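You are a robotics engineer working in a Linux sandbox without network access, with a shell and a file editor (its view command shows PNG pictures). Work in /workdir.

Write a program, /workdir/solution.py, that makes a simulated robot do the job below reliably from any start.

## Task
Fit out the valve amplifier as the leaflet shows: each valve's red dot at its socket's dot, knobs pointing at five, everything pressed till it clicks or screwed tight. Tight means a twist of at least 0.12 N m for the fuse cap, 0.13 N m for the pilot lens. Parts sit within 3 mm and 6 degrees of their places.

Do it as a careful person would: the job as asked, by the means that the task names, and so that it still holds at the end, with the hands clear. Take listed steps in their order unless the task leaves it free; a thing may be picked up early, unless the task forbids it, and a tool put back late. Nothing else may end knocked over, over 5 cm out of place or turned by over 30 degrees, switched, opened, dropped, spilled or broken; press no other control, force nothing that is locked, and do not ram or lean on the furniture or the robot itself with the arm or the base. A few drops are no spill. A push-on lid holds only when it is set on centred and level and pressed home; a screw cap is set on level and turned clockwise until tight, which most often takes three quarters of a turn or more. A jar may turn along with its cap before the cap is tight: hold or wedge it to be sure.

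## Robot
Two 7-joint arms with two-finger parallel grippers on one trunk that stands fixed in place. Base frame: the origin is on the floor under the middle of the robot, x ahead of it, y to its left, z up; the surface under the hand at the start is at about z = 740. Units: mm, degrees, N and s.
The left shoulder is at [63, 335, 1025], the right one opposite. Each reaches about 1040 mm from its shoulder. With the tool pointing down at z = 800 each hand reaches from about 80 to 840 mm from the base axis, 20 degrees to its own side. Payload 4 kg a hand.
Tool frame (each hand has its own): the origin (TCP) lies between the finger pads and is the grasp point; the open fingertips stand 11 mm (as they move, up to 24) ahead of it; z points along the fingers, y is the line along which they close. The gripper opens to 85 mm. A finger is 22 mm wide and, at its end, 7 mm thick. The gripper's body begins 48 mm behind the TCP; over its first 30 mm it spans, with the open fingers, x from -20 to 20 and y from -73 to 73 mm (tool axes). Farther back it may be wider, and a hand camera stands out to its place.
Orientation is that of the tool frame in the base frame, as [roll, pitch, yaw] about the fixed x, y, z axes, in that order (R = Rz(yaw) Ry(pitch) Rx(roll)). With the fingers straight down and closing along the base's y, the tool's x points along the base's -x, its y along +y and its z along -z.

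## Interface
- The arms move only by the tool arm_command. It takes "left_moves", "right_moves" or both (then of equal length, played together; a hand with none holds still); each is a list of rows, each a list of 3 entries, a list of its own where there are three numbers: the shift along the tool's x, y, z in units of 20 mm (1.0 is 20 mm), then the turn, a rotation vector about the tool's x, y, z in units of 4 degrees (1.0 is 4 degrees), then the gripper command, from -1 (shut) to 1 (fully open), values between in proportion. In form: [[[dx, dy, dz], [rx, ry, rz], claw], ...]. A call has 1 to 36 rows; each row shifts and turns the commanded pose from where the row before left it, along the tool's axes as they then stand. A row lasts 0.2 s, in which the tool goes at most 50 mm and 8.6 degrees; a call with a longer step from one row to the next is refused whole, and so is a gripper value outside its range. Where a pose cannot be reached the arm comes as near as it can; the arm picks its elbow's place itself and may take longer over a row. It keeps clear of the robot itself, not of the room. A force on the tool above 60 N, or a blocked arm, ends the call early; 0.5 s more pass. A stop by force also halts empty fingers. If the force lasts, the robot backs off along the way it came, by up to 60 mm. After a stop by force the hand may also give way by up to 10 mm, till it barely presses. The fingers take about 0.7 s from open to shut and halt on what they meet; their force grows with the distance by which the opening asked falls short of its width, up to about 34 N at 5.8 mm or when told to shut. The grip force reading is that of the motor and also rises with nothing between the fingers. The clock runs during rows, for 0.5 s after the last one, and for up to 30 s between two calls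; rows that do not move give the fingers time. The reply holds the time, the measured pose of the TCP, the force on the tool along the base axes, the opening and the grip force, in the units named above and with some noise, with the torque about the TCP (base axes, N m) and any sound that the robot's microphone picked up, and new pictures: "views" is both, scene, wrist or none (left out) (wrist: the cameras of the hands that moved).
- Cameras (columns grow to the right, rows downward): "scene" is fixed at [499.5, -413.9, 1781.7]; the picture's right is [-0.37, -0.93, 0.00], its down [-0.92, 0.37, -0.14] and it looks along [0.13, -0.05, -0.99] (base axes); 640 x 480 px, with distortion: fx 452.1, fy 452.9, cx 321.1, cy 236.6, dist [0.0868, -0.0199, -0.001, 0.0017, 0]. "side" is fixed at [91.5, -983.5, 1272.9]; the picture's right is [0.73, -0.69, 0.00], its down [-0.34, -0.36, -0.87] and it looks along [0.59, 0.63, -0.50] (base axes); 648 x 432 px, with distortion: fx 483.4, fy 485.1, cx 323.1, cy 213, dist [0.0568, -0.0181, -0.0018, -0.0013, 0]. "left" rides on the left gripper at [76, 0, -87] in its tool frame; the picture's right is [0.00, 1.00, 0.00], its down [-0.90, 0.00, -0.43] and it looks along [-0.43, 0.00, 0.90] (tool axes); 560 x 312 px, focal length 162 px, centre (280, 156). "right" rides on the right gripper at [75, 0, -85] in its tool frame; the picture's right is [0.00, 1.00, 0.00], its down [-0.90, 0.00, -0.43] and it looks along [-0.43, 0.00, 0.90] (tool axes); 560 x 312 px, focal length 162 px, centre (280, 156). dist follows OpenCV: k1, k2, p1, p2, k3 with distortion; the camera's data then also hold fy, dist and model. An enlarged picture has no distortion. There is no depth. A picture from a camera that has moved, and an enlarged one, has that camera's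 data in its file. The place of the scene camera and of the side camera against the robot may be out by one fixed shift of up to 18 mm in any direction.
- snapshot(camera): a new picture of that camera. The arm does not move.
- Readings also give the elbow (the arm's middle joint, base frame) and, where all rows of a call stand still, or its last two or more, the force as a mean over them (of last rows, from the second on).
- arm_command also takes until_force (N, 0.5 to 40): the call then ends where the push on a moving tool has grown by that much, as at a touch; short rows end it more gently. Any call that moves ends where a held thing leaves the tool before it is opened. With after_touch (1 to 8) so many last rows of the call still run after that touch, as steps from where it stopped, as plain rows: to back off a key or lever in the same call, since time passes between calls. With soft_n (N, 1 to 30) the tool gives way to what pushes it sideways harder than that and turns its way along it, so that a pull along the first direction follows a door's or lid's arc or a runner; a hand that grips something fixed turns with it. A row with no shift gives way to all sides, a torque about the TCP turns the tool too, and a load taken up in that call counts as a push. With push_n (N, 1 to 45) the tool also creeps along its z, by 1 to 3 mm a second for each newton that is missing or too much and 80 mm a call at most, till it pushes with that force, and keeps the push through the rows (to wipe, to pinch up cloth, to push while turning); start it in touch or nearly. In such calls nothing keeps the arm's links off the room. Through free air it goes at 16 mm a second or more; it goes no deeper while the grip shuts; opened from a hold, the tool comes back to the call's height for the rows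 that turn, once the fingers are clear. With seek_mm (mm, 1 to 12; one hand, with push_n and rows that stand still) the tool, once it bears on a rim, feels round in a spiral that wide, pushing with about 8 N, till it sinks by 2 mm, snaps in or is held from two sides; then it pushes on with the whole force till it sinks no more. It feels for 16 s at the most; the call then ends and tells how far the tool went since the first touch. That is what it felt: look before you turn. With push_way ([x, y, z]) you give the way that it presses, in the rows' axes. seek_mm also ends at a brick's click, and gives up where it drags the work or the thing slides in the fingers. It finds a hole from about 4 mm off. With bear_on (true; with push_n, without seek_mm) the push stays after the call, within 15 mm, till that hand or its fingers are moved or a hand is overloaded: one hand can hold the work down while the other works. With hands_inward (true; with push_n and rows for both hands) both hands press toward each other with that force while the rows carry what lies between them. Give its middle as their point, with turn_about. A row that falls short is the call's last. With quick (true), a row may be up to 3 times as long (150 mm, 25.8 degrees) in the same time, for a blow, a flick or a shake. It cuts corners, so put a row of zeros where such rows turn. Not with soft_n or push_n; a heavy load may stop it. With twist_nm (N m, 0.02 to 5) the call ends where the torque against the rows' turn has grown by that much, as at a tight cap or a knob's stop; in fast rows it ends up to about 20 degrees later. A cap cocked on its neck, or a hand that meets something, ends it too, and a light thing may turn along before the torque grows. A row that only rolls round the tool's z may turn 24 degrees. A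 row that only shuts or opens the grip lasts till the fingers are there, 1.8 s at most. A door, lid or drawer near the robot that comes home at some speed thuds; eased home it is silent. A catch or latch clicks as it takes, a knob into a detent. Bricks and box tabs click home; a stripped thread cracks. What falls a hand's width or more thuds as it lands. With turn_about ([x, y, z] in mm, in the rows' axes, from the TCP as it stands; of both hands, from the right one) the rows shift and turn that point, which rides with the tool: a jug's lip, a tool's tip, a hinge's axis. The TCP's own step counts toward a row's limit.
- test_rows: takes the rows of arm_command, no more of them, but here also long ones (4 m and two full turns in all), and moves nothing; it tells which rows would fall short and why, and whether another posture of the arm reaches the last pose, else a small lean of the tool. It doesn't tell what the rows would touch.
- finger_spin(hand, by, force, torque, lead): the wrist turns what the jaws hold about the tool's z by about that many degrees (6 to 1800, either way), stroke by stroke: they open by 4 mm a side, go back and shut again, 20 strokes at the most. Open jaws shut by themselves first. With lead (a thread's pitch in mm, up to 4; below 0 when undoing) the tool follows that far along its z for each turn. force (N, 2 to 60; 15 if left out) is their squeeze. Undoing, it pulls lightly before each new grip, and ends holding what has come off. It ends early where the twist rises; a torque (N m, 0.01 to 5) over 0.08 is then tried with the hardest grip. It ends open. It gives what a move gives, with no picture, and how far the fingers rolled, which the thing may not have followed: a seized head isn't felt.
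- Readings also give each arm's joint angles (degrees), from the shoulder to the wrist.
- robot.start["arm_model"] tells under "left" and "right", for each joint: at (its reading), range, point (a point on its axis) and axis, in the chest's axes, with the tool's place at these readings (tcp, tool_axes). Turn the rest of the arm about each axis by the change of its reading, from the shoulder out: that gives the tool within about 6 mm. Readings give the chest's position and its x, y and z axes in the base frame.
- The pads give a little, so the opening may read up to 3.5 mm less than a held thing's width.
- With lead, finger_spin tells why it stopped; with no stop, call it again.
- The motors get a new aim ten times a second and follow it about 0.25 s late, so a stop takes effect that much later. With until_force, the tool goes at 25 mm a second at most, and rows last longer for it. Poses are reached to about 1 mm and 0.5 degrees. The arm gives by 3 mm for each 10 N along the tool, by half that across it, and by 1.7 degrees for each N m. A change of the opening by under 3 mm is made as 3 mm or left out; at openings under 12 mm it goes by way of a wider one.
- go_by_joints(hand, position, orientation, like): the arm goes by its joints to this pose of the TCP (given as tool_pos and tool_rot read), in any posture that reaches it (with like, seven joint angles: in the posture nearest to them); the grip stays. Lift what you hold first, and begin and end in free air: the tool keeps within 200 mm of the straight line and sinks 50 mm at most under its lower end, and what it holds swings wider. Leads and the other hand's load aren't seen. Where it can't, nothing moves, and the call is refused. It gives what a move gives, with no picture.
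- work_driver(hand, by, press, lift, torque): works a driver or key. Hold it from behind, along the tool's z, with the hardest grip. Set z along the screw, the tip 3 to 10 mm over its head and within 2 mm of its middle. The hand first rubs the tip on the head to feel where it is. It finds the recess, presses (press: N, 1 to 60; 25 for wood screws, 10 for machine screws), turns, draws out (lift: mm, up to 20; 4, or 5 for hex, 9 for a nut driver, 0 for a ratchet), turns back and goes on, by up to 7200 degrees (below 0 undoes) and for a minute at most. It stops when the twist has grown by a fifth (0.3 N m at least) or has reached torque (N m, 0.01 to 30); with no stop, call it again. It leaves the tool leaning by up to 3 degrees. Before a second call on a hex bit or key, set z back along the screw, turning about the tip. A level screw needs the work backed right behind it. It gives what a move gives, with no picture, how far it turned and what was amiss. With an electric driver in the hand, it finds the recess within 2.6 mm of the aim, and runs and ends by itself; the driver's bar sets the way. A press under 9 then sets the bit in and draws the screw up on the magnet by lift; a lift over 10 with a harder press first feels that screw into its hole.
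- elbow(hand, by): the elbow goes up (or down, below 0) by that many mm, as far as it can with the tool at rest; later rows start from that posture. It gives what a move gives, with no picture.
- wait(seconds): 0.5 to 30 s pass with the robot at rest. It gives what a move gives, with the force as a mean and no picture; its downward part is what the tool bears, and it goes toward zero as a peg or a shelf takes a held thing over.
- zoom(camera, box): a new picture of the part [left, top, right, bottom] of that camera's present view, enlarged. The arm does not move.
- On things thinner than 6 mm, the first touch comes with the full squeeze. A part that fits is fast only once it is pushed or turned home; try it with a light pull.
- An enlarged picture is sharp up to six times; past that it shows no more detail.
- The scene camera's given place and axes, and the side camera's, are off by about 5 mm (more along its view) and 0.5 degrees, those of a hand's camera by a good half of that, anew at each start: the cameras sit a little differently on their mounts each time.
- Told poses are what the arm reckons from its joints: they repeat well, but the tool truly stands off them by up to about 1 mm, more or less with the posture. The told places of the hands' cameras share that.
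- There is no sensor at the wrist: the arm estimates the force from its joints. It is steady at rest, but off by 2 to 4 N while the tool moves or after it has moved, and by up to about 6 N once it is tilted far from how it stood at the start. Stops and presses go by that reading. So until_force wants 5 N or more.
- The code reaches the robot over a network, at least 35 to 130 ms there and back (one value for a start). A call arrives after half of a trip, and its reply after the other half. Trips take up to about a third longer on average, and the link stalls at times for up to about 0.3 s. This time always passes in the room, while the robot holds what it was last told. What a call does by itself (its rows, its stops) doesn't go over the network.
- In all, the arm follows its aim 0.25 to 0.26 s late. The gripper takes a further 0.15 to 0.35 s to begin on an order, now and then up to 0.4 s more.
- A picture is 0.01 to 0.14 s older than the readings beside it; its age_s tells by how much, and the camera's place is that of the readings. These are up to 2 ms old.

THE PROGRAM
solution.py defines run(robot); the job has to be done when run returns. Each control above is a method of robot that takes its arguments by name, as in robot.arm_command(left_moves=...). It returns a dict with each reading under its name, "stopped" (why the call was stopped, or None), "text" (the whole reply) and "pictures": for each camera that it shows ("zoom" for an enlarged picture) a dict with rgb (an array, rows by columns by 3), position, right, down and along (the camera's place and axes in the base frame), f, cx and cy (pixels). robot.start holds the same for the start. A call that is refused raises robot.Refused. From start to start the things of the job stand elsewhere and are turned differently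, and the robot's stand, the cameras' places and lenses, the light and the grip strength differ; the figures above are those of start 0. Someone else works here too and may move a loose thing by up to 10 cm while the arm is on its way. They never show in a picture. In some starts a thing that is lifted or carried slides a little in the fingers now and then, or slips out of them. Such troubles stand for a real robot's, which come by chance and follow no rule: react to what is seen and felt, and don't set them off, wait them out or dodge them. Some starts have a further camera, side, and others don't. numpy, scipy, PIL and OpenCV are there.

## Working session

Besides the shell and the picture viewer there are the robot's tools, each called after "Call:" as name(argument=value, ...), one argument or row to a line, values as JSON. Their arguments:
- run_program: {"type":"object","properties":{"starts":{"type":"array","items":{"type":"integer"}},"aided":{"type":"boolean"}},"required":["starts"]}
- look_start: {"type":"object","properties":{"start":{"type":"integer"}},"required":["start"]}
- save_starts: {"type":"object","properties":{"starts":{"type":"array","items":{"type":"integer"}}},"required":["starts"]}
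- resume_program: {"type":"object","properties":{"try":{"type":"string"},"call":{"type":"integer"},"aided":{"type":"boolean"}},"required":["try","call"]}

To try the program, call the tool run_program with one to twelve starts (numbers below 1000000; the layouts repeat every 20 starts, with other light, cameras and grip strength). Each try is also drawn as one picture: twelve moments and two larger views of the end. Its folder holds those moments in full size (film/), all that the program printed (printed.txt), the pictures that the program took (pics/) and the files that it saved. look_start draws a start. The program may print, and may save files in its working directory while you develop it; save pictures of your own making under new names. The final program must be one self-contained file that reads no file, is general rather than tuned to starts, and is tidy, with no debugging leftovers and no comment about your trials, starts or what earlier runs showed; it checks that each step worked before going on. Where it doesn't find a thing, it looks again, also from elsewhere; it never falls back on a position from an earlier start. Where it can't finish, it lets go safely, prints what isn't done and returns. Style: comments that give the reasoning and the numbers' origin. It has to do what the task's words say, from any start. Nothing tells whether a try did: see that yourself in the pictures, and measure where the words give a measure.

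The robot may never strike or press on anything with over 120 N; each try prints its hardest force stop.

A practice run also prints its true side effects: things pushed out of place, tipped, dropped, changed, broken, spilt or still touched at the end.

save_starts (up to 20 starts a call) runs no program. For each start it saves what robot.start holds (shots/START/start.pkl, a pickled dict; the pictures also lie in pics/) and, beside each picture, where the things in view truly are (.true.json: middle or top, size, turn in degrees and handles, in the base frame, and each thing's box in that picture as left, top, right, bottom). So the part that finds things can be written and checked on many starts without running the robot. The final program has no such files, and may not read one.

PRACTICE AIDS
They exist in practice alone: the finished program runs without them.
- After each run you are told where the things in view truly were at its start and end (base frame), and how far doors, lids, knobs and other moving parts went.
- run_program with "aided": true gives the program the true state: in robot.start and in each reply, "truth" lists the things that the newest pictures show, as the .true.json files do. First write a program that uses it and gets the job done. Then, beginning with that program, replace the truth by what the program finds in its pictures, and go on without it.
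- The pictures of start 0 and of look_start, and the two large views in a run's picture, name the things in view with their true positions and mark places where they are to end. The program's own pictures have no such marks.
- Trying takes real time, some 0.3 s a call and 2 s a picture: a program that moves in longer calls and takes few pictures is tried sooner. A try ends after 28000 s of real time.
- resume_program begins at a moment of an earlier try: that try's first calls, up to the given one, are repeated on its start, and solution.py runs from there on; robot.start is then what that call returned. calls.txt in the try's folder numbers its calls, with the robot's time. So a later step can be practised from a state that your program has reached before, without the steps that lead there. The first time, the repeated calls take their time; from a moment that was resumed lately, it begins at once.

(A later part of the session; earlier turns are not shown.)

Call:
run_program(
  starts=[141],
)

```text
start 141: the program crashed; ended at 6 s after 2 calls; force stops 0; side effects: none; picture: runs/019_start141/film.png
truly, at the start (base frame, mm): pilot bulb middle [651.0, -697.0, 752.0], turned -67.0 degrees; guard rail middle [774.0, -175.0, 814.0], turned -16.0 degrees; guard rail middle [820.0, -189.0, 814.0], turned -16.0 degrees; rectifier valve middle [638.0, -114.0, 756.0], turned 64.0 degrees; power valve middle [610.0, -180.0, 798.0], turned -133.0 degrees; power valve middle [552.0, -131.0, 756.0], turned -87.0 degrees; preamp valve middle [709.0, -248.0, 750.0], turned -176.0 degrees; shield can middle [494.0, -375.0, 754.0], turned 112.0 degrees; preamp valve middle [608.0, -236.0, 782.0], turned -48.0 degrees; shield can middle [578.0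, -353.0, 754.0], turned -51.0 degrees; preamp valve middle [495.0, -206.0, 750.0], turned 176.0 degrees; shield can middle [475.0, -612.0, 754.0], turned 8.0 degrees; pointer knob middle [569.0, -486.0, 750.0], turned -54.0 degrees; pointer knob middle [512.0, -533.0, 750.0], turned 108.0 degrees; pointer knob middle [599.0, -549.0, 750.0], turned 174.0 degrees; fuse cap middle [578.0, -416.0, 750.0], turned 121.0 degrees
truly, at the end (base frame, mm): pilot bulb middle [651.0, -697.0, 752.0], turned -67.0 degrees; guard rail middle [774.0, -175.0, 814.0], turned -16.0 degrees; guard rail middle [820.0, -189.0, 814.0], turned -16.0 degrees; rectifier valve middle [638.0, -114.0, 756.0], turned 64.0 degrees; power valve middle [610.0, -180.0, 798.0], turned -133.0 degrees; power valve middle [552.0, -131.0, 756.0], turned -87.0 degrees; preamp valve middle [709.0, -248.0, 750.0], turned -176.0 degrees; shield can middle [494.0, -375.0, 754.0], turned 112.0 degrees; preamp valve middle [608.0, -236.0, 782.0], turned -48.0 degrees; shield can middle [578.0, -353.0, 754.0], turned -51.0 degrees; preamp valve middle [495.0, -206.0, 750.0], turned 176.0 degrees; shield can middle [475.0, -612.0, 754.0], turned 8.0 degrees; pointer knob middle [569.0, -486.0, 750.0], turned -54.0 degrees; pointer knob middle [512.0, -533.0, 750.0], turned 108.0 degrees; pointer knob middle [599.0, -549.0, 750.0], turned 174.0 degrees; fuse cap middle [578.0, -416.0, 750.0], turned 121.0 degrees
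Traceback (most recent call last):
  File "solution.py", line 991, in run
    J.find_chassis(); say(J.arm.camera.error,J.arm.camera.neutral,J.bench.chassis.foot,J.bench.chassis.yaw)
    ~~~~~~~~~~~~~~^^
  File "solution.py", line 959, in find_chassis
    pictures = self.sweep(shift)
  File "solution.py", line 954, in sweep
    return [self.look(vec(x + shift, y + shift, z), 300, 360 * UP)
            ~~~~~~~~~^^^^^^^^^^^^^^^^^^^^^^^^^^^^^^^^^^^^^^^^^^^^^
  File "solution.py", line 945, in look
    if self.relief().gaps(hand_points(arm.width), positions[i:i + 1], axes[i:i + 1], 10)[0] > 22:
       ~~~~~~~~~~~~~~~~~~^^^^^^^^^^^^^^^^^^^^^^^^^^^^^^^^^^^^^^^^^^^^^^^^^^^^^^^^^^^^^^^
  File "solution.py", line 671, in gaps
    gaps += list((placed[..., 2] - self.under(placed, margin)).min(1))
                                   ~~~~~~~~~~^^^^^^^^^^^^^^^^
  File "solution.py", line 664, in under
    return self.level + self.grown[margin][cells[..., 0], cells[..., 1]]
           ~~~~~~~~~~~^~~~~~~~~~~~~~~~~~~~~~~~~~~~~~~~~~~~~~~~~~~~~~~~~~
OverflowError: Python integer 740 out of bounds for uint8
```

```bash
cd /workdir; cat runs/019*/log.txt | cut -c1-230
```

```text
cat: 'runs/019*/log.txt': No such file or directory
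```

```bash
cd /workdir; ls; ls src exp dev runs; wc -l src/*; cat mk.sh
```

```text
b.sh
dev
exp
mk.sh
mont.py
pics
rect.py
runs
shots
solution.py
src
start0
v
dev:
cal.pkl
cal0.py
cal1.py
col.py
crops.py
data.py
grey.py
kit.py
ov.py
prof.py
prof2.py
prog.py
t1.py
t2.py
t3.py
t4.py

exp:
ba.py
ba2.py
circ.py
e1.py
e10.py
e11.py
e12.py
e13.py
e14.py
e2.py
e3.py
e4.py
e5.py
e6.py
e7.py
e8.py
e9.py
he0.npy
lib.py
m1.py

runs:
002_start0
003_start0
004_start0
005_start0
006_start0
007_start0
008_start0
009_start0
010_start0
011_start0
012_start0
013_start0
014_start100
014_start101
015_start120
015_start121
015_start122
015_start123
015_start124
015_start125
015_start126
015_start127
015_start128
015_start129
016_start130
016_start131
016_start132
016_start133
016_start134
016_start135
016_start136
016_start137
016_start138
016_start139
017_start140
018_start140
019_start141

src:
00_head.py
10_base.py
20_shapes.py
25_parts.py
30_pictures.py
40_bench.py
45_relief.py
50_arm.py
60_looking.py
   14 src/00_head.py
   59 src/10_base.py
  153 src/20_shapes.py
   48 src/25_parts.py
  167 src/30_pictures.py
  178 src/40_bench.py
   49 src/45_relief.py
  133 src/50_arm.py
  157 src/60_looking.py
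  958 total
#!/bin/bash
# solution.py = src/*.py ; with an argument, exp/ARG.py is appended (dev hooks / experiments)
cd /workdir
python3 - "$@" <<'PY'
import glob,sys
parts=[open(f).read().strip('\n') for f in sorted(glob.glob('src/*.py'))]
text='\n\n\n'.join(parts)+'\n'
open('dev/prog.py','w').write(text)
for a in sys.argv[1:]: text+='\n\n'+open(f'exp/{a}.py').read()
open('solution.py','w').write(text)
PY
```

```bash
cd /workdir; cat src/00_head.py src/10_base.py src/20_shapes.py src/25_parts.py
```

```text
"""Fits out the valve amplifier with the right arm, in the leaflet's order.

Every thing is a small model of convex solids. The same models are matched to the hand camera's
pictures, tell what hides what, and make a height map that the hand is kept above.
Units: mm, degrees, N.
"""
import functools
import itertools

import cv2
import numpy as np
from scipy import ndimage
from scipy.optimize import least_squares
from scipy.spatial.transform import Rotation
UP = np.array([0.0, 0.0, 1.0])


class Trouble(Exception):
    """A step did not work; the caller looks again and tries once more."""


def vec(*values):
    return np.array(values, float)


def unit(v):
    return v / (np.linalg.norm(v, axis=-1, keepdims=True) + 1e-12)


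def ramp(x, low, high):
    return np.clip((x - low) / (high - low), 0, 1)


def turn(axis, degrees):
    return Rotation.from_rotvec(unit(np.asarray(axis, float)) * np.radians(degrees)).as_matrix()


def level(azimuth):
    """The level unit vector (or vectors) with this azimuth."""
    a = np.radians(azimuth)
    return np.stack([np.cos(a), np.sin(a), 0 * a], -1)


def azimuth_of(v):
    return np.degrees(np.arctan2(v[1], v[0]))


def wrap(degrees, about=0.0):
    return (degrees - about + 180) % 360 - 180 + about


def angle_between(a, b):
    return np.degrees(np.arccos(np.clip(unit(a) @ unit(b), -1, 1)))


def grid(*ranges):
    """All combinations of the given values, one to a row."""
    return np.stack(np.meshgrid(*ranges, indexing="ij"), -1).reshape(-1, len(ranges)).astype(float)


def attitude(heading, pitch=0.0, roll=0.0):
    """The tool's axes. With pitch and roll zero the fingers point down and the camera is on the
    side of `heading`. Pitch swings the fingers toward that side and keeps the closing line level;
    roll tips the closing line."""
    return turn(UP, heading) @ turn([1, 0, 0], roll) @ turn([0, 1, 0], -pitch) @ np.diag([1.0, -1.0, -1.0])


def angles_of(axes):
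    """Heading, pitch and roll: the inverse of attitude()."""
    heading = azimuth_of(axes[:, 1]) + 90
    roll = -np.degrees(np.arcsin(np.clip(axes[2, 1], -1, 1)))
    fingers = (turn(UP, heading) @ turn([1, 0, 0], roll)).T @ axes[:, 2]
    return vec(wrap(heading), np.degrees(np.arctan2(fingers[0], -fingers[2])), roll)
# ---------------------------------------------------------------- shapes

COLOURS = ("grey", "smoky", "bright", "black", "white", "red", "green", "brown", "pine", "gold")
SHINY = COLOURS[:3]  # seen at a slant, these only mirror or let through what is around them


def spread(length, step):
    """Fractions at the middles of equal pieces of about `step`."""
    n = max(1, round(length / step))
    return (np.arange(n) + 0.5) / n


class Solid:
    """A convex stack of polygons, with sample points on its skin and its edges. The colours are
    those of the bottom, of each band and of the top; None where the look can't be foretold."""

    def __init__(self, rings, colours, step, clear=False):
        self.corners, self.colours, self.clear = np.concatenate(rings), colours, clear
        n = len(rings[0])
        lid = unit(rings[-1].mean(0) - rings[0].mean(0))
        # The bottom and the top are bands that shrink to a point.
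        rings = [0 * rings[0] + rings[0].mean(0), *rings, 0 * rings[-1] + rings[-1].mean(0)]
        normals, offsets, skin, edges = [], [], [], []
        for band, (low, high) in enumerate(zip(rings, rings[1:])):
            low2, high2 = np.roll(low, -1, 0), np.roll(high, -1, 0)
            cap = band in (0, len(colours) - 1)
            normals.append(np.tile(lid if band else -lid, (n, 1)) if cap else unit(np.cross(high2 - low, high - low2)))
            offsets.append(np.sum(normals[-1] * low, 1))
            rise = spread(np.linalg.norm(high - low, axis=1).mean(), step)[:, None]
            for i in range(n):
                face, up = band * n + i, high[i] - low[i]
                across = spread(max(np.linalg.norm(low2[i] - low[i]), np.linalg.norm(high2[i] - high[i])), step)
                da, db = (low2[i] - low[i]) / len(across), (high2[i] - high[i]) / len(across)
                for s in across * len(across):
                    a, b = low[i] + s * da, high[i] + s * db
                    area = np.linalg.norm(np.cross(da + rise * (db - da), b - a), axis=1) / len(rise)
                    skin.append(np.c_[a + rise * (b - a), area, 0 * area + face, 0 * area + band])
                    edges += [[*a, *da, face, face - n]] if band else []
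                edges += [] if cap else [[*(low[i] + t * up), *up / len(rise), face, band * n + (i - 1) % n] for t in rise]
        self.normals, self.offsets = np.concatenate(normals), np.concatenate(offsets)
        self.skin, self.edges = np.concatenate(skin), np.array(edges)
        self.faces = self.edges[:, 6:].astype(int)
        self.sharp = np.prod(self.normals[self.faces], 1).sum(1) < 0.8
        self.planes = np.c_[self.normals, self.offsets][n - 1:1 - n]

    def crossing(self, points, ways):
        """Where the lines point + t * way enter and leave; they miss where that is out of order."""
        slope = ways @ self.planes[:, :3].T
        t = (self.planes[:, 3] - points @ self.planes[:, :3].T) / np.where(np.abs(slope) < 1e-9, 1e-9, slope)
        return np.where(slope <= -1e-9, t, -1e9).max(1), np.where(slope > -1e-9, t, 1e9).min(1)


def lathe(outline, colours, at=(0, 0), clear=False):
    """A round solid from (height, radius) pairs."""
    rings = [level(np.arange(20) * 18.0) * radius + [*at, height] for height, radius in outline]
    return Solid(rings, colours, np.clip(outline[0][1] / 3.5, 1.5, 8), clear)


def drum(low, high, radius, side=None, top=None, bottom=None, **how):
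    return lathe([(low, radius), (high, radius)], (bottom, side, top), **how)


def prism(polygon, zs, side=None, top=None, step=8.0):
    return Solid([np.c_[polygon, [z] * len(polygon)] for z in zs], (None, side, top), step)


def block(xs, ys, zs, side=None, top=None, step=8.0):
    (x0, x1), (y0, y1) = sorted(xs), sorted(ys)
    return prism([(x0, y0), (x1, y0), (x1, y1), (x0, y1)], zs, side, top, step)


class Shape:
    """Solids in a frame of their own: the origin is the middle of the foot, z the upright axis."""

    def __init__(self, name, *solids, turned=True, droop=0.0, dot=None):
        self.name, self.solids = name, solids
        self.turned = turned  # it looks the same from all round
        self.droop = droop  # lying, its top end is lower by this angle
        self.dot = dot  # radius and height of a valve's red dot on its side
        corners = np.concatenate([s.corners for s in solids])
        self.length = corners[:, 2].max()
        self.radius = np.linalg.norm(corners[:, :2], axis=1).max()
        self.size = np.linalg.norm(corners - UP * self.length / 2, axis=1).max()
        self.hull = np.concatenate([s.edges[:, :3] for s in solids] + [s.skin[:, :3] for s in solids])

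    def hides(self, points, eye, own=False):
        ways = unit(eye - points)
        hidden = np.zeros(len(points), bool)
        for solid in self.solids:
            if not (own and solid.clear):
                enter, leave = solid.crossing(points, ways)
                hidden |= (leave > np.maximum(enter, 0) + 1.5) & (enter < np.linalg.norm(eye - points, axis=1))
        return hidden

    def seen_from(self, eye):
        """The skin (point, colour, weight) and the edges (point, way across, weight) in sight. A
        band weighs as the root of its apparent area, so that small marks have a say too."""
        skin, edges = [np.zeros((0, 5))], []
        for solid in self.solids:
            slant = np.sum(solid.normals[solid.skin[:, 4].astype(int)] * unit(eye - solid.skin[:, :3]), 1)
            for band, colour in enumerate(solid.colours):
                area = solid.skin[:, 3] * slant * (ramp(slant, 0.45, 0.8) if colour in SHINY else 1)
                chosen = np.flatnonzero((solid.skin[:, 5] == band) & (area > 0)) if colour else []
                if len(chosen):
                    chosen = chosen[~self.hides(solid.skin[chosen, :3], eye, True)]
                    weight = area[chosen] / np.sqrt(area[chosen].sum() + 20)
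                    skin.append(np.c_[solid.skin[chosen, :3], np.full(len(chosen), COLOURS.index(colour)), weight])
            one, other = (solid.normals @ eye > solid.offsets)[solid.faces].T
            shown = solid.edges[(one != other) | (one & solid.sharp & (not solid.clear))]
            across = np.cross(shown[:, 3:6], unit(eye - shown[:, :3]))
            edges.append(np.c_[shown[:, :3], unit(across), np.linalg.norm(across, axis=1)])
        edges = np.concatenate(edges)
        return np.concatenate(skin), edges[~self.hides(edges[:, :3], eye, True)]


class Thing:
    """A shape at a place. The x axis points to a valve's dot, or along a knob's pointer."""

    def __init__(self, shape, foot, axes):
        self.shape, self.foot, self.axes = shape, foot, axes
        self.score = 0.0

    @property
    def middle(self):
        return self.at(UP * self.shape.length / 2)

    @property
    def top(self):
        return self.at(UP * self.shape.length)

    @property
    def standing(self):
        return self.axes[2, 2] > 0.7

    @property
    def yaw(self):
        return azimuth_of(self.axes[:, 0])

    def at(self, local):
        return self.foot + local @ self.axes.T

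    def local(self, points):
        return (points - self.foot) @ self.axes

    def moved(self, shift, turning=np.eye(3)):
        return Thing(self.shape, self.middle + shift + turning @ (self.foot - self.middle), turning @ self.axes)

    def hides(self, points, eye):
        ways = unit(points - eye)
        near = np.linalg.norm(np.cross(ways, self.middle - eye), axis=1) < self.shape.size
        if near.any():
            near[near] = self.shape.hides(self.local(points[near]), self.local(eye))
        return near
# ---------------------------------------------------------------- the kit
# Sizes were measured on enlarged pictures of the parts, to about half a millimetre.


def valve(name, base, radius, length, micas, droop, dot):
    """Pins and base, clear glass, gold rods up to the grey anode between two mica discs, a mirrored dome."""
    start, shoulder = base[-1].corners[:, 2].max(), length - 0.55 * radius
    dome = [(shoulder + 0.55 * radius * np.sin(a), radius * np.cos(a)) for a in (0, 0.45, 0.9, 1.35)]
    return Shape(name, *base, drum(start, shoulder, radius, clear=True), drum(start + 1, micas[0] - 1.5, 2.8, "gold"),
                 drum(*micas, 0.68 * radius, "smoky"), *[drum(h - 0.4, h + 0.4, radius - 2.2) for h in micas],
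                 lathe(dome, (None, None, "grey", "bright", "grey")), droop=droop, dot=dot)


RECTIFIER = valve("rectifier valve", [drum(0, 12, 9.5), drum(12, 31, 16.5, "brown")], 14.5, 86, (41.5, 70.5), 3.5, (16.5, 22))
POWER = valve("power valve", [drum(0, 12, 9.5), drum(12, 31, 16.5, "black")], 15.5, 100, (41.5, 83.5), 2, (16.5, 22))
PREAMP = valve("preamp valve", [drum(0, 7, 6.2)], 10.5, 56, (16.8, 44.3), 1, (10.5, 29.5))
CAN = Shape("shield can", drum(0, 56, 14.5, "bright", "bright"))
BULB = Shape("pilot bulb", drum(0, 10, 4.4),
             lathe([(10, 4.4), (15, 5.2), (20, 4.8), (23.5, 3.2), (25, 1)], (None, *["white"] * 5)))
FUSE = Shape("fuse", drum(0, 32, 3.1, "grey", "bright"))
LENS = Shape("pilot lens", drum(0, 12, 9.5, "grey"), lathe([(12, 9.5), (25, 9.5), (29, 5.5)], (None, *["green"] * 3)))
CAP = Shape("fuse cap", drum(0, 20.5, 9.7, "black", "black"))
KNOB = Shape("knob", drum(0, 7, 10.7, "red", "red"),
             prism([(-15.5, -5), (-3, -5.75), (16, -1.5), (16, 1.5), (-3, 5.75), (-15.5, 5)], (7, 21), "red", "red", 2),
             block((-2, 15), (-1, 1), (21, 21.2), None, "white", 1.5), turned=False)
RACK = Shape("valve rack", block((-91, 91), (-56, 56), (0, 22), None, "pine"), turned=False)
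STAND = Shape("rail stand", block((-40.5, 40.5), (-63, 63), (0, 20), None, "pine"), turned=False)
FUSE_BLOCK = Shape("fuse block", block((-48.5, 48.5), (-20, 20), (0, 16), None, "pine", 5), turned=False)

# A rail hangs from its level bar; its legs are 96 apart. Its x axis lies along the bar.
RAIL = Shape("guard rail", *[drum(0, 130, 4, at=(x, 0)) for x in (-48, 48)],
             Solid([np.c_[[x] * 20, level(np.arange(20) * 18.0)[:, :2] * 4 + [0, 136]] for x in (-42, 42)],
                   (None, "bright", None), 3), *[block((x - 5, x + 5), (-4, 4), (128, 138)) for x in (-47, 47)], turned=False)

PLATE = 53.5  # the chassis plate above the bench
# Places on the plate, from its middle: x to the rear, y to the left.
OCTAL_SOCKETS = [(55, 47), (55, -4), (55, -55)]
NOVAL_SOCKETS = [(-6, 20), (-6, -32), (-6, -84)]
SOCKET_DOTS = np.array([(x - 25.5, y, 0) for x, y in OCTAL_SOCKETS] + [(x - 20, y, 0) for x, y in NOVAL_SOCKETS])
FUSE_HOLDER, PILOT_HOLDER = (-12, 100), (-62, 100)
SHAFTS = [(-65, 30), (-65, -35), (-65, -100)]
RAIL_PLACES = [(0, 167), (0, -167)]
CHASSIS = Shape("chassis", block((-95, 95), (-180, 180), (-PLATE, 0), step=40),
                block((27, 88), (82, 154), (0, 62), step=40), block((30, 88), (-154, -92), (0, 56), step=40),
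                *[drum(0, 12.8, 16.5, at=p) for p in OCTAL_SOCKETS], *[drum(0, 14.3, 12, at=p) for p in NOVAL_SOCKETS],
                drum(0, 8, 11, at=FUSE_HOLDER), drum(0, 8.5, 11, at=PILOT_HOLDER), *[drum(0, 15, 5, at=p) for p in SHAFTS])
# The ledge behind the chassis and the leaflet on it, in the chassis' frame.
LEDGE = Shape("ledge", block((128, 250), (-700, 700), (-PLATE, 30), step=200), block((145, 250), (-230, 220), (30, 200), step=200))
```

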